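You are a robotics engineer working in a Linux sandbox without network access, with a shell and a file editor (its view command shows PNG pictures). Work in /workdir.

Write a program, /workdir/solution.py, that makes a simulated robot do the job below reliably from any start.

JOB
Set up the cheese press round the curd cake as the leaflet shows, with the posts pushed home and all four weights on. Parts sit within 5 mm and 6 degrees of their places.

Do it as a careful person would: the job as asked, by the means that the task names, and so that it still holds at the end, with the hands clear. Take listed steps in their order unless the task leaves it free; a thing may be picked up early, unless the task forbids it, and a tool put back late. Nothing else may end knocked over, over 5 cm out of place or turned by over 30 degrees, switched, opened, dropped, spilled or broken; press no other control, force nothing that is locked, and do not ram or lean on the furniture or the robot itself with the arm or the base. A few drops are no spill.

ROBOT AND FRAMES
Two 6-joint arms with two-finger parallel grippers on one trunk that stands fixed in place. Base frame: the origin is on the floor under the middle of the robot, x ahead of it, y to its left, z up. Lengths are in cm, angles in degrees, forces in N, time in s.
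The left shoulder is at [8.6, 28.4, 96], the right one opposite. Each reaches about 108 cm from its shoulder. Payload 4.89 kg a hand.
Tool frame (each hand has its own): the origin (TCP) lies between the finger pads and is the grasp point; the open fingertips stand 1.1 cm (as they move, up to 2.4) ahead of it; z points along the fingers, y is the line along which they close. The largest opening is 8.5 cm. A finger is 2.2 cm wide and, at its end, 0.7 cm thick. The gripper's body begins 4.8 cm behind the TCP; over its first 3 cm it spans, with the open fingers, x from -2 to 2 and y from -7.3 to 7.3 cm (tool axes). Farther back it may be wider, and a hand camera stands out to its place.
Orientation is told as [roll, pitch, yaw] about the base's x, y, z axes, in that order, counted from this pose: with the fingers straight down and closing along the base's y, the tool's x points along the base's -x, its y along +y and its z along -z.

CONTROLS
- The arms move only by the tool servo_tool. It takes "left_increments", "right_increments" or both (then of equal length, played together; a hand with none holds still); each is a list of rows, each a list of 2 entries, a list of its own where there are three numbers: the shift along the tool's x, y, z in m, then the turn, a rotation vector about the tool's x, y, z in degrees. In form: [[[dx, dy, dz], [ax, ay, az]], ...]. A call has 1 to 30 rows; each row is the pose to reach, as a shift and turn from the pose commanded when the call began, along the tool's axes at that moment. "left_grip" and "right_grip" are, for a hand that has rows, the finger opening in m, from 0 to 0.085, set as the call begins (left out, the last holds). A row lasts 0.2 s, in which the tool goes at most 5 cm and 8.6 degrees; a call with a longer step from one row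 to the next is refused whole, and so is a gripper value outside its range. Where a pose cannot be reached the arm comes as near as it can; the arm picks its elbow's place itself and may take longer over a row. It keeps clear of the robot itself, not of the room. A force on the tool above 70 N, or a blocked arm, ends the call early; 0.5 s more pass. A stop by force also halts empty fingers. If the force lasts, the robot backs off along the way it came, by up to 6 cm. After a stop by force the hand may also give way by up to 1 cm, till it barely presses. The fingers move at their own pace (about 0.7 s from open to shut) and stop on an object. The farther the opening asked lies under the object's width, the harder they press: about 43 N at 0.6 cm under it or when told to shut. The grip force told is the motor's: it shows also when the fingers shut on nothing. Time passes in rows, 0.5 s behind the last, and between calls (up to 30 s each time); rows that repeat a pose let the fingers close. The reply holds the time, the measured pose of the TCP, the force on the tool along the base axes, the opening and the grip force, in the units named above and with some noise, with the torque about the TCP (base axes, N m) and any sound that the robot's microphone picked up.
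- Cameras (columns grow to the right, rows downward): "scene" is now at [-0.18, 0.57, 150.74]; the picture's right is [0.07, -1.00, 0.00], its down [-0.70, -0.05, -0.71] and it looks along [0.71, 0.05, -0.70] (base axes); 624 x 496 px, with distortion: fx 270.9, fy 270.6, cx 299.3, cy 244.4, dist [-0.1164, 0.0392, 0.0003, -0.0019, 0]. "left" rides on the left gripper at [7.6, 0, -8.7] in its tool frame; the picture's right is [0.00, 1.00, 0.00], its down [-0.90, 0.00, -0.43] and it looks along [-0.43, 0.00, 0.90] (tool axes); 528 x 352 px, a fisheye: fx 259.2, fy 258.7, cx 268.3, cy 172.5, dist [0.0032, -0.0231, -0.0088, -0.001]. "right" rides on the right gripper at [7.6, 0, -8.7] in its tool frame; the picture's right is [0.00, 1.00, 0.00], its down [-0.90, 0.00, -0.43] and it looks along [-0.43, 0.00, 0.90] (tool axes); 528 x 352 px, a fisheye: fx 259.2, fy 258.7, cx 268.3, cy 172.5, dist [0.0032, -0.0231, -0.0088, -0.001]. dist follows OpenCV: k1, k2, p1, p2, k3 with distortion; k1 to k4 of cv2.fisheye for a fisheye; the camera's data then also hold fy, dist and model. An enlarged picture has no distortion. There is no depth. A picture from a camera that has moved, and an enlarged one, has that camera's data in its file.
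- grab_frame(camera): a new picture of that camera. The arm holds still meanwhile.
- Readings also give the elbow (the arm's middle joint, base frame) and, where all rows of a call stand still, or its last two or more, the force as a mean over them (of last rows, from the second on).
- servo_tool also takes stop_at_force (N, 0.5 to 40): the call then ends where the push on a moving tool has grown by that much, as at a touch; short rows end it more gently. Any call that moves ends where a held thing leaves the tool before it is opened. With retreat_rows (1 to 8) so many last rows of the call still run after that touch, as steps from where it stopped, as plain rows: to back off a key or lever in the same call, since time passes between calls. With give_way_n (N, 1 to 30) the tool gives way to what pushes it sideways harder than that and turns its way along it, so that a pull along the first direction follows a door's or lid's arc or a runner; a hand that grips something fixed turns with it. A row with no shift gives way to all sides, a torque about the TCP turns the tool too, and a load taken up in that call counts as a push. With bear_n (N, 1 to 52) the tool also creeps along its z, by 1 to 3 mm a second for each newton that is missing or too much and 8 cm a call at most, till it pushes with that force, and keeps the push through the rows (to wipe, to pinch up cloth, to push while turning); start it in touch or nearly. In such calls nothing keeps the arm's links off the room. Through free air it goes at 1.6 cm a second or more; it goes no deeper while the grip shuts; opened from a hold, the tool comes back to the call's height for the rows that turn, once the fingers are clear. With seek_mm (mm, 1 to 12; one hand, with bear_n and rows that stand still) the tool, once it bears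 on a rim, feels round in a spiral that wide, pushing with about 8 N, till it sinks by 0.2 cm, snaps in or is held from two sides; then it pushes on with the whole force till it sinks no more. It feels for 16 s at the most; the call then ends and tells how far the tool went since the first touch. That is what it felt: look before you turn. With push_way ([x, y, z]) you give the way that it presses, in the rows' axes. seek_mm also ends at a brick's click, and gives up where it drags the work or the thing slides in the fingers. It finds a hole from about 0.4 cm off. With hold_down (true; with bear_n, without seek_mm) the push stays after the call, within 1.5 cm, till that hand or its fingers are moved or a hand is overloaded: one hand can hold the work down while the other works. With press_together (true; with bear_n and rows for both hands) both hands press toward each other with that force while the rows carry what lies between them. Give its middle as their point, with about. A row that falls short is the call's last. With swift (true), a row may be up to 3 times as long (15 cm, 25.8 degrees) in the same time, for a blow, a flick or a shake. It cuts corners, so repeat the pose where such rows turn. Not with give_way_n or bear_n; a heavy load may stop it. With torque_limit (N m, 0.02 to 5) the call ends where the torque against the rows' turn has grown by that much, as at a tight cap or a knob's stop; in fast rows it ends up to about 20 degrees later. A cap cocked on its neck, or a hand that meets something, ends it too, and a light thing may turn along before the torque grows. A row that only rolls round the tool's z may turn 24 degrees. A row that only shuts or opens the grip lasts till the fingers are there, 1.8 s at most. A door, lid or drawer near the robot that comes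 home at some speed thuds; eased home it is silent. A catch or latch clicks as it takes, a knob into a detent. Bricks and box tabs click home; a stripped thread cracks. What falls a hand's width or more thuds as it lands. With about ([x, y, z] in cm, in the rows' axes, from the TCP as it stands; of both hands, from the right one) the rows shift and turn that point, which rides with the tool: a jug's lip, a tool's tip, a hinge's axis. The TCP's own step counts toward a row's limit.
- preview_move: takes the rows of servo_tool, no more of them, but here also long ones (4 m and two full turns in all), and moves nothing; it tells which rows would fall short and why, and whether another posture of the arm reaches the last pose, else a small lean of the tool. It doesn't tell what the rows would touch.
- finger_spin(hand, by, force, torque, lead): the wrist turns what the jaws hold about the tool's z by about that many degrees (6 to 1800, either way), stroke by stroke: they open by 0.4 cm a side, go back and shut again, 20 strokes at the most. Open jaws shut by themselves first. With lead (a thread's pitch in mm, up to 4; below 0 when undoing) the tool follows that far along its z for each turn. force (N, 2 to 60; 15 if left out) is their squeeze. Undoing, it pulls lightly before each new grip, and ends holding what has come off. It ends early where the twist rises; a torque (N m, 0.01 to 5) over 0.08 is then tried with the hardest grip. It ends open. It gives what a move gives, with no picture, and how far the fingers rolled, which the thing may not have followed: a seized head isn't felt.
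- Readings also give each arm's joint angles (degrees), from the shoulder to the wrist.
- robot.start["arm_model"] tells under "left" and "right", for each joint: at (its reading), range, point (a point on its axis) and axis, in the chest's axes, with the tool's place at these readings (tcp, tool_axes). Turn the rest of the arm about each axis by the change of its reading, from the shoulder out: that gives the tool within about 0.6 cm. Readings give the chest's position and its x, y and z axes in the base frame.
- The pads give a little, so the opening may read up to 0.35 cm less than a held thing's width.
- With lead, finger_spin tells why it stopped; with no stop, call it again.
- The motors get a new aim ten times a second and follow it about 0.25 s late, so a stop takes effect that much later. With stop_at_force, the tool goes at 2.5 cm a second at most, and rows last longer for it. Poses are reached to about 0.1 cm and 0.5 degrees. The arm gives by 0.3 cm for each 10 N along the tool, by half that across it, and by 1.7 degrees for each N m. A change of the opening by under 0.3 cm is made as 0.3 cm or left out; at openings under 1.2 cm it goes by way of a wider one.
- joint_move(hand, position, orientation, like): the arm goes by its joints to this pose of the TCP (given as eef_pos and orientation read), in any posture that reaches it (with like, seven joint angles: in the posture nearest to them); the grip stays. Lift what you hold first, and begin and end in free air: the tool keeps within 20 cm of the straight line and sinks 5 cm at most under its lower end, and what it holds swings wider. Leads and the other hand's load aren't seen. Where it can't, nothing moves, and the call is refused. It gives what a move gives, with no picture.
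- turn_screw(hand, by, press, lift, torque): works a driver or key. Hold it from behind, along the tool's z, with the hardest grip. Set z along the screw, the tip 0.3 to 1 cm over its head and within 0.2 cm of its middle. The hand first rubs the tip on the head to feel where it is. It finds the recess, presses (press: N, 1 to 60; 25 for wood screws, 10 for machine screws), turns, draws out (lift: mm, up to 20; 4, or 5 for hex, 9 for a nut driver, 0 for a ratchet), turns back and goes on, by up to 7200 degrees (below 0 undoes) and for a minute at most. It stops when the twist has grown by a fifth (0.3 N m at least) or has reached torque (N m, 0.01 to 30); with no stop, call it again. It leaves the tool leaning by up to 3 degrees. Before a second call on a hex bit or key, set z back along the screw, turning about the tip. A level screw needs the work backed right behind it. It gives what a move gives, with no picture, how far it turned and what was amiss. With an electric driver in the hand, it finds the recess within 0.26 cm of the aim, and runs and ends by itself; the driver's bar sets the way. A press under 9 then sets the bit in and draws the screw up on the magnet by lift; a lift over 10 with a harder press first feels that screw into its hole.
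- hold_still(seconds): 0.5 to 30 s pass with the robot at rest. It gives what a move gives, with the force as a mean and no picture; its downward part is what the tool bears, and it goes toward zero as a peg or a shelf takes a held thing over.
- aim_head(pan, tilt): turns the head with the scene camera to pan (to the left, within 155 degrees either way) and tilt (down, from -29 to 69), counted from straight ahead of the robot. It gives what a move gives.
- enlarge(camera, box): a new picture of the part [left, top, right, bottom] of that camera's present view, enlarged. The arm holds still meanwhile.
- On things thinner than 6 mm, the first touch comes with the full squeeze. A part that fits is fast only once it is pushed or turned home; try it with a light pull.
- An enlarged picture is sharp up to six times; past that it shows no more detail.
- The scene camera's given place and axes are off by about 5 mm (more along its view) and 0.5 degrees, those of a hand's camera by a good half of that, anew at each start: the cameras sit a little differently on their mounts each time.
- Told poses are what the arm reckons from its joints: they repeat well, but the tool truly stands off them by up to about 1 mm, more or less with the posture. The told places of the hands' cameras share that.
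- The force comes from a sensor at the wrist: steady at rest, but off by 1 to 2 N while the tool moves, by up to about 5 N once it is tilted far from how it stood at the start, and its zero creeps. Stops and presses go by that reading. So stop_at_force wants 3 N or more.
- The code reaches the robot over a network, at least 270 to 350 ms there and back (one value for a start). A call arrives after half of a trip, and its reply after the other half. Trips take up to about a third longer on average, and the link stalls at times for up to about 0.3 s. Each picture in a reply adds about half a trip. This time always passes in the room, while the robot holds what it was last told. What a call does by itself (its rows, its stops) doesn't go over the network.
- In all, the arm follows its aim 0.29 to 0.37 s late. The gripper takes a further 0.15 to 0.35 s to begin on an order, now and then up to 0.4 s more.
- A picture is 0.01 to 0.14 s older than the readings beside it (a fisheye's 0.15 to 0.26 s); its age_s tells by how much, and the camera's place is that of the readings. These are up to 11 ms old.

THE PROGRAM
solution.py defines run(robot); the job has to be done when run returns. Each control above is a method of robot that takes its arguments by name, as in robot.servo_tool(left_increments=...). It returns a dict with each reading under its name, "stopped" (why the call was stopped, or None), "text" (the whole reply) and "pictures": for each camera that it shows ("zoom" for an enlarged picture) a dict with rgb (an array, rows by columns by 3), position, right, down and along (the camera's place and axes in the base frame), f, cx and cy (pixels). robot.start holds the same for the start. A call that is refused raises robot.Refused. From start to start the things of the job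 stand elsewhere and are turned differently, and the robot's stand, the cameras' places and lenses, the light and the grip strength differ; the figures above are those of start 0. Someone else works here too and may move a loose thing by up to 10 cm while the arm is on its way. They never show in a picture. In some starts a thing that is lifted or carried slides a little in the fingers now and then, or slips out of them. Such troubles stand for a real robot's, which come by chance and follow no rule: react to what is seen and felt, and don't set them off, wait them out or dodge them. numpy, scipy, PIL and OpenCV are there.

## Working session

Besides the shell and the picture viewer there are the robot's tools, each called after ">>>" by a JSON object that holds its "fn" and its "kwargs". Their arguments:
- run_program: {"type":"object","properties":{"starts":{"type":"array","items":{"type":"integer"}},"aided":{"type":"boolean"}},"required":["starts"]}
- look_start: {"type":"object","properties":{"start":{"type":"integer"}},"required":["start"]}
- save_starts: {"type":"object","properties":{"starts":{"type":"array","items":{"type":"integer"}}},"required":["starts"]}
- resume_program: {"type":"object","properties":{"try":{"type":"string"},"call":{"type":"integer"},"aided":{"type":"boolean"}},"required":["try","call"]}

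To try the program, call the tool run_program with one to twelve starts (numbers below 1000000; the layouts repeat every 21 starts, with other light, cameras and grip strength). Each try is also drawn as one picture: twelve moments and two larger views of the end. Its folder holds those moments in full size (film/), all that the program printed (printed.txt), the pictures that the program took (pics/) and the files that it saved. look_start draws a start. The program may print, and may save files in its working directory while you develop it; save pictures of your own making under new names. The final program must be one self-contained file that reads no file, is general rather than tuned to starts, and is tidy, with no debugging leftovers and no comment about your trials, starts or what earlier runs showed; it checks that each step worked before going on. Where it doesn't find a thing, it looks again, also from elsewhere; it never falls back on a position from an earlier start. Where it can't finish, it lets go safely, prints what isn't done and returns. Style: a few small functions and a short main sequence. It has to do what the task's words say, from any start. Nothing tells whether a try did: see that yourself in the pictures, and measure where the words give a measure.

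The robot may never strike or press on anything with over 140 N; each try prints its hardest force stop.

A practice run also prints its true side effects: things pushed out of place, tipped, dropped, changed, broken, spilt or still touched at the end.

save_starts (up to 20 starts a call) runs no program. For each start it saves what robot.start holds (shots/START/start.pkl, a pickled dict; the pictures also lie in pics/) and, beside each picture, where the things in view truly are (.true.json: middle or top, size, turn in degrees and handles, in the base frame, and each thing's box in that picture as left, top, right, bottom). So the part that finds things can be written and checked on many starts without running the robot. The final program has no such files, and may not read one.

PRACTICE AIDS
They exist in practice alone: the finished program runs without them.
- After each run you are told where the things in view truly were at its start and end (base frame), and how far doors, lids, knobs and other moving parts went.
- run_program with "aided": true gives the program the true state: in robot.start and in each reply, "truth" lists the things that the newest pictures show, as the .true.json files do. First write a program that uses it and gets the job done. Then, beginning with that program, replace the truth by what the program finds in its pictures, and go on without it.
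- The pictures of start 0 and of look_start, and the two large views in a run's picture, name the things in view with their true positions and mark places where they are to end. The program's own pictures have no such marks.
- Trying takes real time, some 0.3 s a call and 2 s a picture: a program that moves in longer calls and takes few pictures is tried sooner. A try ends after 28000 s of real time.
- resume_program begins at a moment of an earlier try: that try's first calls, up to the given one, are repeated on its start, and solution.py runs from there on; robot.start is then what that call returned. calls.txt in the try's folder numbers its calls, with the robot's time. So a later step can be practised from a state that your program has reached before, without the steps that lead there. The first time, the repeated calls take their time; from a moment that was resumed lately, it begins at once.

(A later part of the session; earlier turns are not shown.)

>>> {"fn": "run_program", "kwargs": {"starts": [85,86,87,88,89,90,91,92,93,94,95,96]}}

```text
start 85: the program ran to its end; ended at 1388 s after 649 calls; force stops 0; side effects: none; picture: runs/086_start85/film.png
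truly, at the start (base frame, cm): press base middle [87.1, 6.3, 76.0], turned 89.0 degrees; whey pan middle [70.6, 22.5, 75.0], turned 12.0 degrees; curd cake middle [99.6, 13.6, 76.5], turned 77.0 degrees; cheese mould middle [68.9, 38.4, 77.7], turned 103.0 degrees; follower middle [70.8, 1.1, 75.8], turned -93.0 degrees; pusher block middle [68.2, -9.2, 76.5], turned 2.0 degrees; top board middle [85.8, -18.9, 80.1], turned 4.0 degrees; large weight middle [69.1, -18.5, 75.4], turned 57.0 degrees; large weight middle [71.2, -32.9, 75.4], turned -98.0 degrees; small weight middle [71.7, -41.2, 75.0], turned 127.0 degrees; small weight middle [84.3, -33.0, 75.0], turned 57.0 degrees; press post middle [83.4, 44.9, 84.4], turned -88.0 degrees; press post middle [89.4, 45.1, 84.4], turned -88.0 degrees; press post middle [83.6, 38.9, 84.4], turned -88.0 degrees; press post middle [89.6, 39.1, 84.4], turned -88.0 degrees; post rack middle [86.5, 42.0, 76.2], turned -88.0 degrees
truly, at the end (base frame, cm): press base middle [87.1, 6.3, 76.0], turned 89.0 degrees; whey pan middle [87.0, 6.3, 78.2], turned 0.0 degrees; cheese mould middle [87.0, 6.4, 81.3], turned 78.0 degrees; follower middle [87.0, 6.4, 84.7], turned -94.0 degrees; pusher block middle [87.0, 6.5, 86.6], turned 20.0 degrees; top board middle [87.1, 6.4, 95.2], turned 89.0 degrees; large weight middle [87.0, 6.3, 92.0], turned 80.0 degrees; large weight middle [87.0, 6.4, 94.8], turned -70.0 degrees; small weight middle [87.0, 6.5, 97.2], turned 162.0 degrees; small weight middle [87.0, 6.4, 99.3], turned 86.0 degrees; press post middle [92.3, 12.8, 84.6], turned -109.0 degrees; press post middle [82.1, 13.0, 84.6], turned -108.0 degrees; press post middle [92.1, -0.4, 84.6], turned -115.0 degrees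; press post middle [81.9, -0.2, 84.6], turned -115.0 degrees
The cheese press is set up.

start 86: the program ran to its end; ended at 1447 s after 653 calls; force stops 0; side effects: none; picture: runs/086_start86/film.png
truly, at the start (base frame, cm): press base middle [87.5, 3.9, 76.0], turned -102.0 degrees; whey pan middle [72.6, 21.6, 75.0], turned -94.0 degrees; curd cake middle [99.9, 24.4, 76.5], turned 12.0 degrees; cheese mould middle [67.8, 39.9, 77.7], turned -132.0 degrees; follower middle [71.1, 2.3, 75.8], turned 156.0 degrees; pusher block middle [75.3, -15.5, 76.5], turned 160.0 degrees; top board middle [91.9, -32.0, 80.1], turned 153.0 degrees; large weight middle [99.2, -13.8, 75.4], turned -161.0 degrees; large weight middle [68.7, -30.7, 75.4], turned 51.0 degrees; small weight middle [66.2, -13.7, 75.0], turned 153.0 degrees; small weight middle [85.5, -48.1, 75.0], turned 93.0 degrees; press post middle [87.8, 42.7, 84.4], turned -69.0 degrees; press post middle [93.4, 44.9, 84.4], turned -69.0 degrees; press post middle [89.9, 37.1, 84.4], turned -69.0 degrees; press post middle [95.5, 39.3, 84.4], turned -69.0 degrees
truly, at the end (base frame, cm): press base middle [87.5, 3.9, 76.0], turned -102.0 degrees; whey pan middle [87.5, 3.8, 78.2], turned -105.0 degrees; cheese mould middle [87.5, 3.8, 81.3], turned -161.0 degrees; follower middle [87.6, 3.8, 84.7], turned 157.0 degrees; pusher block middle [87.6, 3.8, 86.6], turned 172.0 degrees; top board middle [87.4, 4.0, 95.2], turned 78.0 degrees; large weight middle [87.4, 3.9, 94.8], turned -148.0 degrees; large weight middle [87.5, 4.0, 92.0], turned 75.0 degrees; small weight middle [87.4, 3.9, 97.2], turned 159.0 degrees; small weight middle [87.4, 4.0, 99.3], turned 129.0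 degrees; press post middle [93.9, 9.3, 84.6], turned -90.0 degrees; press post middle [83.9, 11.4, 84.6], turned -90.0 degrees; press post middle [91.1, -3.6, 84.6], turned -96.0 degrees; press post middle [81.2, -1.5, 84.6], turned -96.0 degrees
Trouble with the board: the board is not where it was seen.
The cheese press is set up.

start 87: the program ran to its end; ended at 1506 s after 652 calls; force stops 0; side effects: none; picture: runs/086_start87/film.png
truly, at the start (base frame, cm): press base middle [86.7, 8.6, 76.0], turned -156.0 degrees; whey pan middle [65.8, 27.8, 75.0], turned 161.0 degrees; curd cake middle [78.3, 32.1, 76.5], turned 176.0 degrees; cheese mould middle [103.9, 54.3, 77.7], turned -108.0 degrees; follower middle [67.5, 2.8, 75.8], turned 83.0 degrees; pusher block middle [75.4, -8.8, 76.5], turned -142.0 degrees; top board middle [91.8, -17.7, 80.1], turned -108.0 degrees; large weight middle [75.7, -30.4, 75.4], turned -15.0 degrees; large weight middle [84.3, -33.9, 75.4], turned 75.0 degrees; small weight middle [77.2, -16.1, 75.0], turned 5.0 degrees; small weight middle [69.5, -42.1, 75.0], turned 145.0 degrees; press post middle [75.2, 49.3, 84.4], turned -102.0 degrees; press post middle [81.1, 48.1, 84.4], turned -102.0 degrees; press post middle [74.0, 43.4, 84.4], turned -102.0 degrees; press post middle [79.9, 42.2, 84.4], turned -102.0 degrees; post rack middle [77.5, 45.8, 76.2], turned -102.0 degrees
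truly, at the end (base frame, cm): press base middle [86.7, 8.6, 76.0], turned -156.0 degrees; whey pan middle [86.7, 8.7, 78.2], turned 147.0 degrees; curd cake middle [86.7, 8.7, 80.4], turned 163.0 degrees; cheese mould middle [86.6, 8.7, 81.3], turned -132.0 degrees; follower middle [86.6, 8.7, 84.7], turned 96.0 degrees; pusher block middle [86.6, 8.7, 86.6], turned -129.0 degrees; top board middle [86.7, 8.7, 95.2], turned -156.0 degrees; large weight middle [86.7, 8.8, 92.0], turned 15.0 degrees; large weight middle [86.7, 8.7, 94.8], turned 99.0 degrees; small weight middle [86.6, 8.7, 99.3], turned 23.0 degrees; small weight middle [86.6, 8.7, 97.2], turned -179.0 degrees; press post middle [90.6, 16.0, 84.6], turned -132.0 degrees; press post middle [78.6, 10.6, 84.6], turned -129.0 degrees; press post middle [94.8, 6.7, 84.6], turned -126.0 degrees; press post middle [82.7, 1.3, 84.6], turned -132.0 degrees
Trouble with the pan: the pan is not where it was seen.
The cheese press is set up.

start 88: the program ran to its end; ended at 1511 s after 666 calls; force stops 0; side effects: none; picture: runs/086_start88/film.png
truly, at the start (base frame, cm): press base middle [80.1, -6.5, 76.0], turned -93.0 degrees; whey pan middle [70.0, 11.6, 75.0], turned 95.0 degrees; curd cake middle [93.6, 17.8, 76.9], turned -104.0 degrees; cheese mould middle [69.5, 35.5, 77.7], turned -126.0 degrees; follower middle [66.7, 0.8, 75.8], turned -70.0 degrees; pusher block middle [97.5, -8.8, 76.5], turned 74.0 degrees; top board middle [93.4, -34.7, 80.1], turned -82.0 degrees; large weight middle [74.8, -30.3, 75.4], turned 89.0 degrees; large weight middle [62.5, -18.7, 75.4], turned -139.0 degrees; small weight middle [77.0, -38.1, 75.0], turned 117.0 degrees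; small weight middle [78.7, -22.4, 75.0], turned -171.0 degrees; press post middle [84.5, 37.0, 84.4], turned -102.0 degrees; press post middle [90.3, 35.8, 84.4], turned -102.0 degrees; press post middle [83.2, 31.1, 84.4], turned -102.0 degrees; press post middle [89.1, 29.9, 84.4], turned -102.0 degrees; post rack middle [86.8, 33.5, 76.2], turned -102.0 degrees
truly, at the end (base frame, cm): press base middle [80.1, -6.5, 76.0], turned -93.0 degrees; whey pan middle [80.1, -6.5, 78.2], turned 79.0 degrees; cheese mould middle [80.1, -6.5, 81.3], turned -153.0 degrees; follower middle [80.2, -6.5, 84.7], turned -79.0 degrees; pusher block middle [80.2, -6.5, 86.6], turned 76.0 degrees; top board middle [80.1, -6.5, 95.2], turned -93.0 degrees; large weight middle [80.1, -6.5, 94.8], turned 103.0 degrees; large weight middle [80.1, -6.5, 92.0], turned -129.0 degrees; small weight middle [80.1, -6.5, 97.2], turned 141.0 degrees; small weight middle [80.1, -6.4, 99.3], turned -145.0 degrees; press post middle [84.8, -13.4, 84.6], turned -136.0 degrees; press post middle [74.6, -12.8, 84.6], turned -135.0 degrees; press post middle [85.6, -0.2, 84.6], turned -124.0 degrees; press post middle [75.4, 0.4, 84.6], turned -124.0 degrees
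Trouble with the small weight: the right arm did not get to its goal: stopped in row 8 (right hand): the held thing left the tool; the commanded pose is now the measured one.
The cheese press is set up.

start 89: the program ran to its end; ended at 1602 s after 688 calls; force stops 0; side effects: none; picture: runs/086_start89/film.png
truly, at the start (base frame, cm): press base middle [86.1, -6.7, 76.0], turned -88.0 degrees; whey pan middle [75.0, 13.1, 75.0], turned -85.0 degrees; curd cake middle [103.5, 11.6, 76.5], turned 19.0 degrees; cheese mould middle [71.3, 26.9, 77.7], turned -95.0 degrees; follower middle [71.1, -5.8, 75.8], turned -127.0 degrees; pusher block middle [100.0, -12.8, 76.5], turned -139.0 degrees; top board middle [93.8, -26.0, 80.1], turned 177.0 degrees; large weight middle [77.3, -29.8, 75.4], turned -24.0 degrees; large weight middle [91.3, -47.8, 75.4], turned -3.0 degrees; small weight middle [73.2, -15.2, 75.0], turned 139.0 degrees; small weight middle [82.6, -40.4, 75.0], turned 111.0 degrees; press post middle [84.4, 41.8, 84.4], turned -113.0 degrees; press post middle [90.0, 39.5, 84.4], turned -113.0 degrees; press post middle [82.1, 36.3, 84.4], turned -113.0 degrees; press post middle [87.6, 33.9, 84.4], turned -113.0 degrees; post rack middle [86.0, 37.9, 76.2], turned -113.0 degrees
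truly, at the end (base frame, cm): press base middle [86.1, -6.7, 76.0], turned -88.0 degrees; whey pan middle [86.1, -6.7, 78.2], turned -104.0 degrees; curd cake middle [86.0, -6.6, 80.4], turned 10.0 degrees; cheese mould middle [86.0, -6.6, 81.3], turned -123.0 degrees; follower middle [86.0, -6.6, 84.7], turned -124.0 degrees; pusher block middle [86.0, -6.6, 86.6], turned -131.0 degrees; top board middle [86.1, -6.8, 95.2], turned -88.0 degrees; large weight middle [86.1, -6.7, 92.0], turned -10.0 degrees; large weight middle [86.1, -6.8, 94.8], turned 21.0 degrees; small weight middle [86.0, -6.8, 97.2], turned 141.0 degrees; small weight middle [86.0, -6.7, 99.3], turned 131.0 degrees; press post middle [90.9, 0.1, 84.6], turned -142.0 degrees; press post middle [80.7, -0.4, 84.6], turned -142.0 degrees; press post middle [91.5, -13.1, 84.6], turned -148.0 degrees; press post middle [81.3, -13.6, 84.6], turned -141.0 degrees
Trouble with the large weight: the large weight is not where it was seen.
The cheese press is set up.

start 90: the program ran to its end; ended at 1677 s after 721 calls; force stops 0; side effects: none; picture: runs/086_start90/film.png
truly, at the start (base frame, cm): press base middle [86.4, -7.8, 76.0], turned 95.0 degrees; whey pan middle [68.2, 0.4, 75.0], turned -25.0 degrees; curd cake middle [104.2, 7.5, 76.9], turned 108.0 degrees; cheese mould middle [75.8, 12.9, 77.7], turned -159.0 degrees; follower middle [68.1, 32.0, 75.8], turned -26.0 degrees; pusher block middle [66.3, -21.5, 76.5], turned -37.0 degrees; top board middle [82.0, -33.8, 80.1], turned -170.0 degrees; large weight middle [66.0, -31.5, 75.4], turned -166.0 degrees; large weight middle [68.3, -54.2, 75.4], turned 80.0 degrees; small weight middle [76.7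, -57.5, 75.0], turned -167.0 degrees; small weight middle [85.7, -56.1, 75.0], turned 165.0 degrees; press post middle [85.6, 33.8, 84.4], turned -126.0 degrees; press post middle [90.4, 30.3, 84.4], turned -126.0 degrees; press post middle [82.0, 29.0, 84.4], turned -126.0 degrees; press post middle [86.9, 25.4, 84.4], turned -126.0 degrees; post rack middle [86.2, 29.6, 76.2], turned -126.0 degrees
truly, at the end (base frame, cm): press base middle [86.4, -7.8, 76.0], turned 95.0 degrees; whey pan middle [86.4, -7.8, 78.2], turned -28.0 degrees; curd cake middle [86.3, -7.8, 80.4], turned 107.0 degrees; cheese mould middle [86.4, -7.9, 81.3], turned -171.0 degrees; follower middle [86.4, -7.8, 84.7], turned -57.0 degrees; pusher block middle [86.4, -7.9, 86.6], turned -9.0 degrees; top board middle [86.3, -7.7, 95.2], turned -85.0 degrees; large weight middle [86.3, -7.7, 92.0], turned -154.0 degrees; large weight middle [86.3, -7.6, 94.8], turned 116.0 degrees; small weight middle [86.4, -7.6, 97.2], turned -131.0 degrees; small weight middle [86.3, -7.7, 99.3], turned -158.0 degrees; press post middle [90.9, -0.7, 84.6], turned -150.0 degrees; press post middle [80.7, -1.6, 84.6], turned -151.0 degrees; press post middle [92.1, -13.9, 84.6], turned -156.0 degrees; press post middle [81.9, -14.8, 84.6], turned -149.0 degrees
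Trouble with the block: the right arm did not get to its goal: stopped in row 7 (right hand): the held thing left the tool; the commanded pose is now the measured one.
Trouble with the small weight: the right arm did not get to its goal: stopped in row 7 (right hand): the held thing left the tool; the commanded pose is now the measured one.
The cheese press is set up.

start 91: the program ran to its end; ended at 1816 s after 713 calls; force stops 0; side effects: press post on the floor; picture: runs/086_start91/film.png
truly, at the start (base frame, cm): press base middle [79.6, -8.5, 76.0], turned -99.0 degrees; whey pan middle [97.4, -3.3, 75.0], turned -12.0 degrees; curd cake middle [98.2, 31.4, 76.5], turned -64.0 degrees; cheese mould middle [70.4, 23.6, 77.7], turned -39.0 degrees; follower middle [64.6, 1.2, 75.8], turned -57.0 degrees; pusher block middle [75.1, 11.0, 76.5], turned -116.0 degrees; top board middle [89.4, -31.3, 80.1], turned 30.0 degrees; large weight middle [82.4, -46.3, 75.4], turned 0.0 degrees; large weight middle [71.8, -30.3, 75.4], turned 8.0 degrees; small weight middle [75.4, -62.5, 75.0], turned 114.0 degrees; small weight middle [80.5, -55.2, 75.0], turned -99.0 degrees; press post middle [80.0, 29.6, 84.4], turned -84.0 degrees; press post middle [86.0, 30.3, 84.4], turned -84.0 degrees; press post middle [80.7, 23.7, 84.4], turned -84.0 degrees; press post middle [86.7, 24.4, 84.4], turned -84.0 degrees
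truly, at the end (base frame, cm): press base middle [79.6, -8.5, 76.0], turned -99.0 degrees; whey pan middle [79.6, -8.5, 78.2], turned -23.0 degrees; curd cake middle [79.5, -8.5, 80.4], turned -74.0 degrees; cheese mould middle [79.6, -8.4, 81.3], turned -60.0 degrees; follower middle [79.6, -8.4, 84.7], turned -66.0 degrees; pusher block middle [79.6, -8.5, 86.6], turned -124.0 degrees; top board middle [89.4, -31.3, 80.1], turned 30.0 degrees; large weight middle [82.4, -46.3, 75.4], turned 0.0 degrees; large weight middle [71.8, -30.3, 75.4], turned 8.0 degrees; small weight middle [75.4, -62.5, 75.0], turned 114.0 degrees; small weight middle [80.5, -55.2, 75.0], turned -99.0 degrees; press post middle [85.7, -2.8, 84.6], turned -105.0 degrees; press post middle [75.6, -1.2, 84.6], turned -108.0 degrees; press post middle [83.7, -15.8, 84.6], turned -111.0 degrees; press post middle [87.6, 15.2, 0.7], turned 130.0 degrees
Trouble with the pan: the right arm did not get to its goal: stopped in row 7 (right hand): the held thing left the tool; the commanded pose is now the measured one.
Trouble with the mould: the right arm did not get to its goal: stopped in row 10 (right hand): the held thing left the tool; the commanded pose is now the measured one.
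Trouble with the post: the left arm did not get to its goal: stopped in row 3 (left hand): the held thing left the tool; the commanded pose is now the measured one.
Trouble with the post: the post was not found.
Trouble with the post: the post was not found.
Trouble with the post: the post was not found.
Trouble with the post: the post was not found.
Trouble with the post: the post was not found.
Stopped: the post could not be put in its place.
Not done: post, board, large weight, large weight, small weight, small weight.

start 92: the program ran to its end; ended at 1307 s after 595 calls; force stops 0; side effects: none; picture: runs/086_start92/film.png
truly, at the start (base frame, cm): press base middle [79.6, -5.7, 76.0], turned -82.0 degrees; whey pan middle [70.0, 13.7, 75.0], turned 58.0 degrees; curd cake middle [92.9, 36.2, 76.5], turned 48.0 degrees; cheese mould middle [66.0, 29.9, 77.7], turned 68.0 degrees; follower middle [97.0, 8.3, 75.8], turned -119.0 degrees; pusher block middle [69.5, -28.5, 76.5], turned -52.0 degrees; top board middle [93.1, -32.4, 80.1], turned -87.0 degrees; large weight middle [66.3, -17.5, 75.4], turned 96.0 degrees; large weight middle [85.3, -48.5, 75.4], turned -105.0 degrees; small weight middle [71.9, -39.7, 75.0], turned -88.0 degrees; small weight middle [67.1, -50.3, 75.0], turned -129.0 degrees; press post middle [78.8, 38.0, 84.4], turned -122.0 degrees; press post middle [83.9, 34.8, 84.4], turned -122.0 degrees; press post middle [75.6, 32.9, 84.4], turned -122.0 degrees; press post middle [80.6, 29.7, 84.4], turned -122.0 degrees; post rack middle [79.7, 33.8, 76.2], turned -122.0 degrees
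truly, at the end (base frame, cm): press base middle [79.6, -5.7, 76.0], turned -82.0 degrees; whey pan middle [79.6, -5.6, 78.2], turned 41.0 degrees; curd cake middle [79.6, -5.5, 80.4], turned 14.0 degrees; cheese mould middle [79.7, -5.5, 81.3], turned 41.0 degrees; follower middle [79.7, -5.5, 84.7], turned -129.0 degrees; pusher block middle [79.7, -5.5, 86.6], turned -37.0 degrees; top board middle [79.6, -5.7, 95.2], turned -82.0 degrees; large weight middle [79.6, -5.6, 92.0], turned 98.0 degrees; large weight middle [79.5, -5.7, 94.8], turned -72.0 degrees; small weight middle [79.6, -5.7, 99.3], turned -61.0 degrees; small weight middle [79.6, -5.7, 97.2], turned -91.0 degrees; press post middle [83.7, 1.6, 84.6], turned -148.0 degrees; press post middle [73.6, 0.1, 84.6], turned -147.0 degrees; press post middle [85.6, -11.5, 84.6], turned -148.0 degrees; press post middle [75.5, -12.9, 84.6], turned -154.0 degrees
The cheese press is set up.

start 93: the program ran to its end; ended at 1307 s after 622 calls; force stops 0; side effects: none; picture: runs/086_start93/film.png
truly, at the start (base frame, cm): press base middle [78.0, 1.1, 76.0], turned -92.0 degrees; whey pan middle [70.6, 17.9, 75.0], turned -91.0 degrees; curd cake middle [95.6, 8.6, 76.5], turned -36.0 degrees; cheese mould middle [73.5, 30.6, 77.7], turned 108.0 degrees; follower middle [72.3, -14.8, 75.8], turned 98.0 degrees; pusher block middle [66.1, 5.3, 76.5], turned 28.0 degrees; top board middle [90.1, -32.4, 80.1], turned -88.0 degrees; large weight middle [93.7, -3.4, 75.4], turned 53.0 degrees; large weight middle [67.5, -24.5, 75.4], turned 126.0 degrees; small weight middle [95.7, -17.9, 75.0], turned -50.0 degrees; small weight middle [94.7, -46.9, 75.0], turned -64.0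 degrees; press post middle [80.9, 46.3, 84.4], turned -91.0 degrees; press post middle [86.9, 46.3, 84.4], turned -91.0 degrees; press post middle [80.8, 40.3, 84.4], turned -91.0 degrees; press post middle [86.8, 40.3, 84.4], turned -91.0 degrees; post rack middle [83.9, 43.3, 76.2], turned -91.0 degrees
truly, at the end (base frame, cm): press base middle [78.0, 1.1, 76.0], turned -92.0 degrees; whey pan middle [78.0, 1.1, 78.2], turned -107.0 degrees; cheese mould middle [78.0, 1.1, 81.3], turned 88.0 degrees; follower middle [77.9, 1.2, 84.7], turned 108.0 degrees; pusher block middle [77.9, 1.1, 86.6], turned 20.0 degrees; top board middle [78.1, 1.2, 95.2], turned -92.0 degrees; large weight middle [78.1, 1.2, 94.8], turned 27.0 degrees; large weight middle [78.1, 1.2, 92.0], turned 149.0 degrees; small weight middle [78.1, 1.2, 99.3], turned -34.0 degrees; small weight middle [78.0, 1.2, 97.2], turned -30.0 degrees; press post middle [82.9, -5.7, 84.6], turned -129.0 degrees; press post middle [72.7, -5.3, 84.6], turned -128.0 degrees; press post middle [83.4, 7.5, 84.6], turned -116.0 degrees; press post middle [73.2, 7.9, 84.6], turned -115.0 degrees
The cheese press is set up.

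start 94: the program ran to its end; ended at 1678 s after 704 calls; force stops 0; side effects: none; picture: runs/086_start94/film.png
truly, at the start (base frame, cm): press base middle [90.1, 3.2, 76.0], turned -54.0 degrees; whey pan middle [67.9, 21.9, 75.0], turned 94.0 degrees; curd cake middle [83.4, 20.4, 77.2], turned -141.0 degrees; cheese mould middle [68.3, 40.6, 77.7], turned 46.0 degrees; follower middle [71.5, -5.1, 75.8], turned -83.0 degrees; pusher block middle [66.3, 11.4, 76.5], turned -149.0 degrees; top board middle [90.1, -23.8, 80.1], turned -94.0 degrees; large weight middle [75.6, -21.5, 75.4], turned -108.0 degrees; large weight middle [73.9, -33.1, 75.4], turned -95.0 degrees; small weight middle [66.1, -33.2, 75.0], turned 10.0 degrees; small weight middle [71.2, -48.0, 75.0], turned -26.0 degrees; press post middle [85.8, 40.5, 84.4], turned -109.0 degrees; press post middle [91.5, 38.6, 84.4], turned -109.0 degrees; press post middle [83.8, 34.8, 84.4], turned -109.0 degrees; press post middle [89.5, 32.9, 84.4], turned -109.0 degrees; post rack middle [87.7, 36.7, 76.2], turned -109.0 degrees
truly, at the end (base frame, cm): press base middle [90.1, 3.2, 76.0], turned -54.0 degrees; whey pan middle [90.1, 3.1, 78.2], turned 76.0 degrees; curd cake middle [90.1, 3.1, 80.4], turned -148.0 degrees; cheese mould middle [90.1, 3.2, 81.3], turned 12.0 degrees; follower middle [90.2, 3.2, 84.7], turned -84.0 degrees; pusher block middle [90.1, 3.1, 86.6], turned -161.0 degrees; top board middle [90.2, 3.2, 95.2], turned -54.0 degrees; large weight middle [90.2, 3.2, 94.8], turned -90.0 degrees; large weight middle [90.2, 3.2, 92.0], turned -60.0 degrees; small weight middle [90.2, 3.2, 97.2], turned 42.0 degrees; small weight middle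 [90.2, 3.2, 99.3], turned 16.0 degrees; press post middle [90.4, 11.5, 84.6], turned -132.0 degrees; press post middle [82.1, 5.6, 84.6], turned -129.0 degrees; press post middle [98.1, 0.8, 84.6], turned -133.0 degrees; press post middle [89.8, -5.1, 84.6], turned -139.0 degrees
Trouble with the board: the right arm did not get to its goal: stopped in row 6 (right hand): the held thing left the tool; the commanded pose is now the measured one.
Trouble with the small weight: the small weight is not where it was seen.
The cheese press is set up.

start 95: the program ran to its end; ended at 1443 s after 631 calls; force stops 0; side effects: none; picture: runs/086_start95/film.png
truly, at the start (base frame, cm): press base middle [81.0, -5.0, 76.0], turned -90.0 degrees; whey pan middle [66.0, 2.7, 75.0], turned -12.0 degrees; curd cake middle [94.4, 11.7, 76.5], turned -52.0 degrees; cheese mould middle [68.6, 28.7, 77.7], turned -59.0 degrees; follower middle [96.4, -9.7, 75.8], turned 139.0 degrees; pusher block middle [70.0, -41.8, 76.5], turned -65.0 degrees; top board middle [94.4, -29.1, 80.1], turned 90.0 degrees; large weight middle [73.4, -25.5, 75.4], turned 115.0 degrees; large weight middle [80.3, -39.7, 75.4], turned 162.0 degrees; small weight middle [96.8, -46.0, 75.0], turned 144.0 degrees; small weight middle [82.5, -29.2, 75.0], turned -3.0 degrees; press post middle [82.4, 38.3, 84.4], turned -71.0 degrees; press post middle [88.0, 40.3, 84.4], turned -71.0 degrees; press post middle [84.3, 32.6, 84.4], turned -71.0 degrees; press post middle [90.0, 34.6, 84.4], turned -71.0 degrees
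truly, at the end (base frame, cm): press base middle [81.0, -5.0, 76.0], turned -90.0 degrees; whey pan middle [81.0, -5.0, 78.2], turned -22.0 degrees; cheese mould middle [81.1, -5.1, 81.3], turned -77.0 degrees; pusher block middle [81.1, -5.1, 86.6], turned -35.0 degrees; top board middle [81.0, -5.0, 95.2], turned 90.0 degrees; large weight middle [80.9, -5.0, 92.0], turned 126.0 degrees; large weight middle [81.0, -5.1, 94.8], turned -174.0 degrees; small weight middle [81.0, -4.9, 99.3], turned 174.0 degrees; small weight middle [80.9, -5.0, 97.2], turned 15.0 degrees; press post middle [86.1, -11.6, 84.6], turned -108.0 degrees; press post middle [75.9, -11.6, 84.6], turned -108.0 degrees; press post middle [86.1, 1.6, 84.6], turned -90.0 degrees; press post middle [75.9, 1.6, 84.6], turned -95.0 degrees
Trouble with the pan: the pan is not where it was seen.
The cheese press is set up.

start 96: the program ran to its end; ended at 1591 s after 732 calls; force stops 0; side effects: none; picture: runs/086_start96/film.png
truly, at the start (base frame, cm): press base middle [81.6, -0.5, 76.0], turned -90.0 degrees; whey pan middle [65.6, 19.3, 75.0], turned -2.0 degrees; curd cake middle [64.9, 30.0, 76.5], turned 99.0 degrees; cheese mould middle [74.4, 30.5, 77.7], turned 172.0 degrees; follower middle [66.2, 4.7, 75.8], turned 129.0 degrees; pusher block middle [68.7, -13.2, 76.5], turned 105.0 degrees; top board middle [83.2, -25.2, 80.1], turned -90.0 degrees; large weight middle [66.1, -28.2, 75.4], turned -133.0 degrees; large weight middle [100.7, -41.5, 75.4], turned -69.0 degrees; small weight middle [66.1, -42.7, 75.0], turned 87.0 degrees; small weight middle [74.5, -43.0, 75.0], turned 72.0 degrees; press post middle [85.9, 33.7, 84.4], turned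 -84.0 degrees; press post middle [91.9, 34.3, 84.4], turned -84.0 degrees; press post middle [86.6, 27.7, 84.4], turned -84.0 degrees; press post middle [92.5, 28.3, 84.4], turned -84.0 degrees; post rack middle [89.2, 31.0, 76.2], turned -84.0 degrees
truly, at the end (base frame, cm): press base middle [81.6, -0.5, 76.0], turned -90.0 degrees; whey pan middle [81.6, -0.5, 78.2], turned -16.0 degrees; curd cake middle [81.6, -0.6, 80.4], turned 80.0 degrees; cheese mould middle [81.7, -0.6, 81.3], turned 147.0 degrees; follower middle [81.6, -0.5, 84.7], turned 123.0 degrees; pusher block middle [81.6, -0.5, 86.6], turned 142.0 degrees; top board middle [81.5, -0.7, 95.2], turned -90.0 degrees; large weight middle [81.4, -0.7, 92.0], turned -110.0 degrees; large weight middle [81.5, -0.6, 94.8], turned -41.0 degrees; small weight middle [81.5, -0.6, 97.2], turned 123.0 degrees; small weight middle [81.5, -0.7, 99.3], turned 102.0 degrees; press post middle [86.7, 6.0, 84.6], turned -102.0 degrees; press post middle [76.5, 6.1, 84.6], turned -103.0 degrees; press post middle [86.6, -7.2, 84.6], turned -110.0 degrees; press post middle [76.4, -7.1, 84.6], turned -109.0 degrees
Trouble with the block: the left arm did not get to its goal: stopped in row 6 (left hand): the held thing left the tool; the commanded pose is now the measured one.
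Trouble with the large weight: the right arm did not get to its goal: stopped in row 6 (right hand): the held thing left the tool; the commanded pose is now the measured one.
The cheese press is set up.
```

View /workdir/runs/086_start91/film.png

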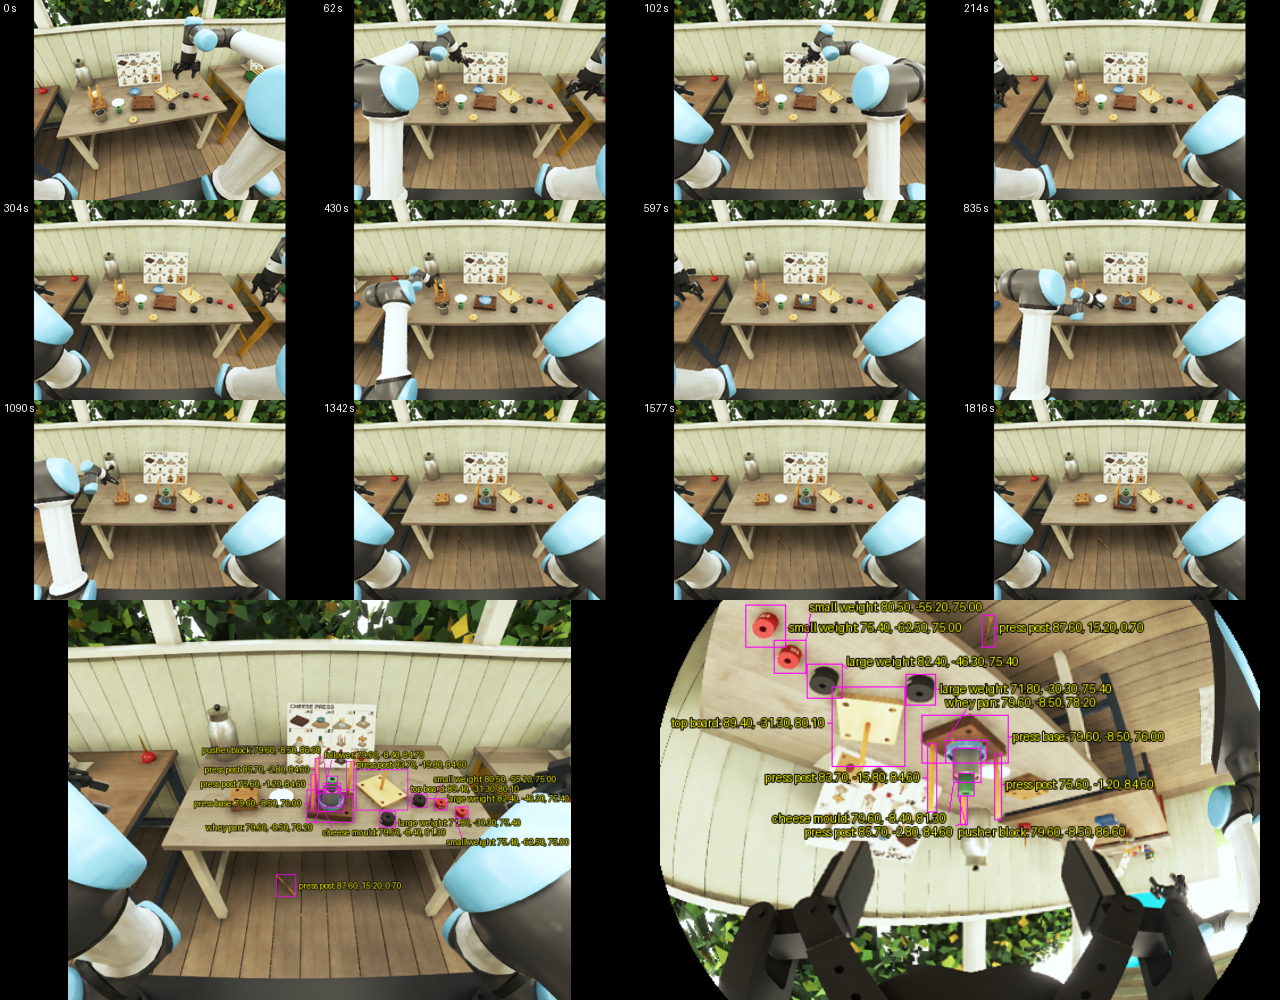

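```bash
cd /workdir && ls runs/086_start91 && ls runs/086_start91/pics | wc -l && grep -n "left the\|thud\|stopped" runs/086_start91/calls.txt | cut -c1-300; sed -n 1,5p runs/086_start91/calls.txt | cut -c1-300
```

```text
calls.txt
film
film.png
pics
printed.txt
solution.py
472
1 1.2 s servo_tool
2 3.2 s servo_tool
3 4.8 s servo_tool
4 6.1 s servo_tool
5 8.9 s servo_tool
```

```bash
cd /workdir/runs/086_start91 && awk '$2>1030 && $2<1200' calls.txt | awk '{printf "%s:%s:%s ", $1,$2,substr($4,1,4)} END{print ""}'; ls pics | sed -n 290,380p | grep png | tr '\n' ' '; cat pics/$(ls pics | sed -n 301p) | head -c 900
```

```text
440:1030.2:enla 441:1030.7:enla 442:1031.2:enla 443:1033.7:serv 444:1035.0:serv 445:1040.1:serv 446:1042.5:serv 447:1047.8:serv 448:1050.2:serv 449:1055.6:serv 450:1060.9:serv 451:1064.1:serv 452:1065.7:serv 453:1066.0:enla 454:1066.5:enla 455:1067.0:enla 456:1067.5:enla 457:1068.0:enla 458:1073.3:serv 459:1078.5:serv 460:1080.8:serv 461:1084.8:serv 462:1085.2:enla 463:1089.9:serv 464:1090.3:enla 465:1091.8:serv 466:1094.0:serv 467:1096.8:serv 468:1100.5:serv 469:1100.9:enla 470:1101.4:enla 471:1101.9:enla 472:1104.4:serv 473:1104.7:enla 474:1105.2:enla 475:1105.8:enla 476:1111.5:serv 477:1113.5:serv 478:1116.2:serv 479:1116.6:enla 480:1117.1:enla 481:1117.6:enla 482:1120.3:serv 483:1121.7:serv 484:1126.7:serv 485:1129.0:serv 486:1133.6:serv 487:1136.0:serv 488:1141.1:serv 489:1146.3:serv 490:1149.4:serv 491:1151.0:serv 492:1151.3:enla 493:1151.8:enla 494:1152.4:enla 495:1152.9:enla 496:1153.4:enla 497:1157.9:serv 498:1160.3:serv 499:1164.5:serv 500:1164.8:enla 501:1166.3:serv 502:1167.7:serv 503:1169.0:serv 504:1173.6:serv 505:1173.9:enla 506:1176.2:serv 507:1179.0:serv 508:1183.1:serv 509:1184.5:serv 510:1185.9:hold 511:1187.2:hold 512:1188.5:hold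 513:1189.9:hold 514:1191.2:hold 515:1192.5:hold 516:1196.5:serv 517:1197.8:hold 518:1199.2:hold 
475_zoom.png 476_zoom.png 477_zoom.png 480_zoom.png 481_zoom.png 482_zoom.png 486_zoom.png 487_zoom.png 488_zoom.png 500_zoom.png 501_zoom.png 502_zoom.png 503_zoom.png 504_zoom.png 509_zoom.png 512_zoom.png 517_zoom.png 518_zoom.png 519_zoom.png 521_zoom.png 522_zoom.png 523_zoom.png 527_zoom.png 528_zoom.png 529_zoom.png 541_zoom.png 542_zoom.png 543_zoom.png 544_zoom.png 545_zoom.png 549_zoom.png 554_zoom.png 584_zoom.png 585_zoom.png 586_zoom.png 587_zoom.png 588_zoom.png 592_zoom.png 596_zoom.png 598_zoom.png 607_zoom.png 611_zoom.png 613_zoom.png 621_zoom.png 622_zoom.png 623_zoom.png {"position": [83.43, -15.67, 110.66], "right": [-0.8341, -0.5515, -0.007], "down": [-0.5341, 0.8107, -0.2396], "along": [0.1378, -0.1962, -0.9708], "f": 213.6, "cx": 270.4, "cy": 236.7, "age_s": 0.247}
```

View /workdir/runs/086_start96/film.png

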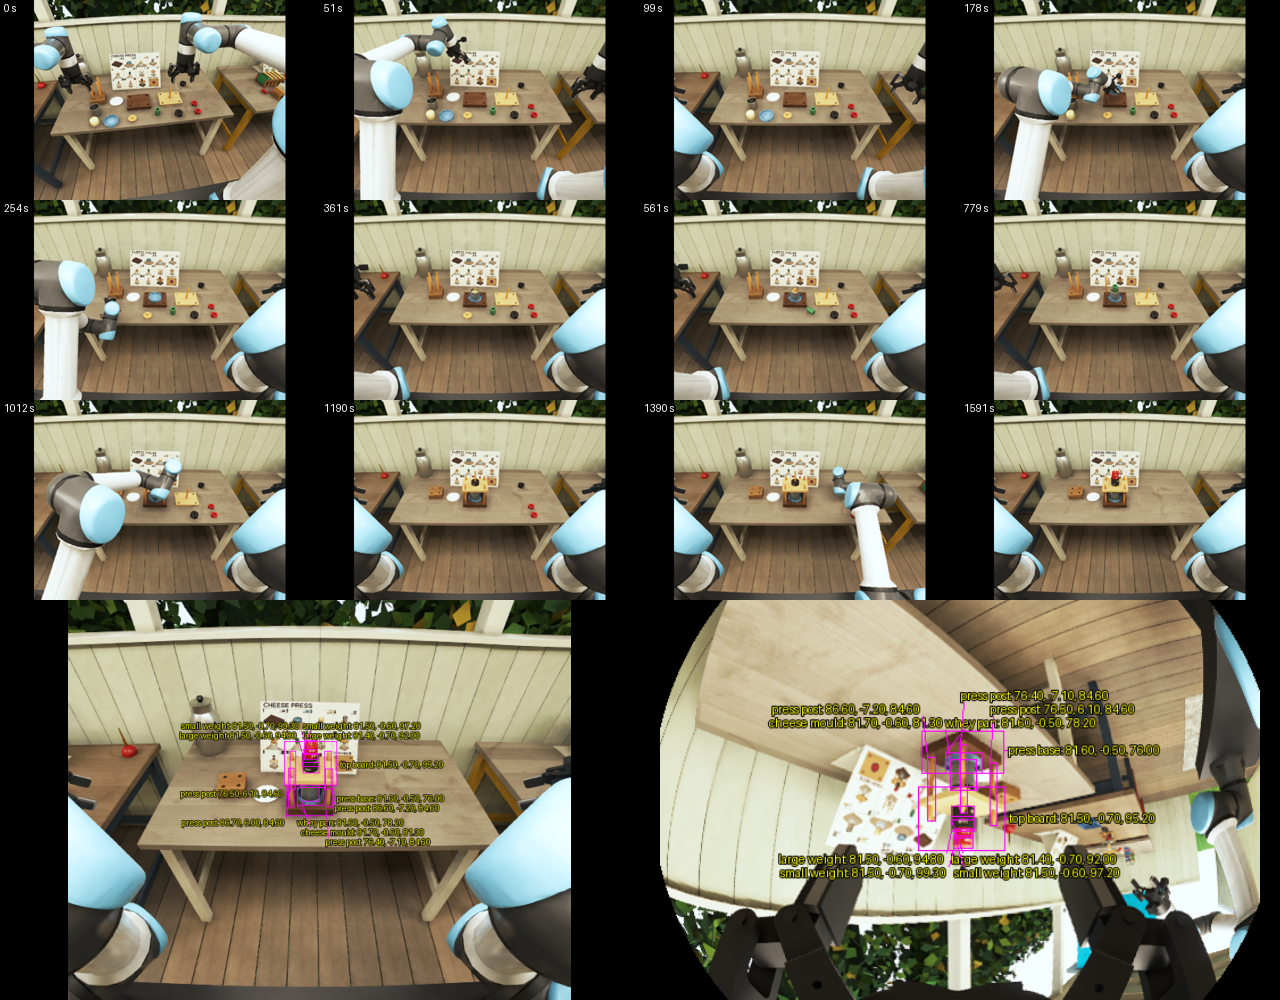

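```bash
cd /workdir && cmp solution.py runs/086_start96/solution.py && echo "same as the tested file"; grep -nE "open\(|pickle|truth|imwrite|np\.(load|save)|\bstart [0-9]|TODO|debug|trial" solution.py; grep -n "print(" solution.py; grep -nE "^(import|from)" solution.py; awk 'length>120' solution.py | wc -l; python3 -m pyflakes solution.py 2>&1 | head; wc -l solution.py
```

```text
same as the tested file
537:    """Poses that the colour fills well: the best of many random ones through the cloud, improved by trial."""
551:        trials = poses[:, None] @ pose(middle + steps[:, :3], turn("xyz", steps[:, 3:] * 50 / size)) @ pose(-middle)
552:        poses = trials[np.arange(30), scores(trials.reshape(-1, 4, 4)).reshape(30, 40).argmax(1)]
1416:                print(f"Trouble with the {seat.kind}: {trouble}.")
1451:        print(f"Stopped: {trouble}.")
1453:    print(f"Not done: {', '.join(undone)}." if undone else "The cheese press is set up.")
2:import itertools
4:import cv2
5:import numpy as np
6:from scipy.sparse.csgraph import dijkstra
7:from scipy.spatial.transform import Rotation
0
python3.13: No module named pyflakes
1453 solution.py
```

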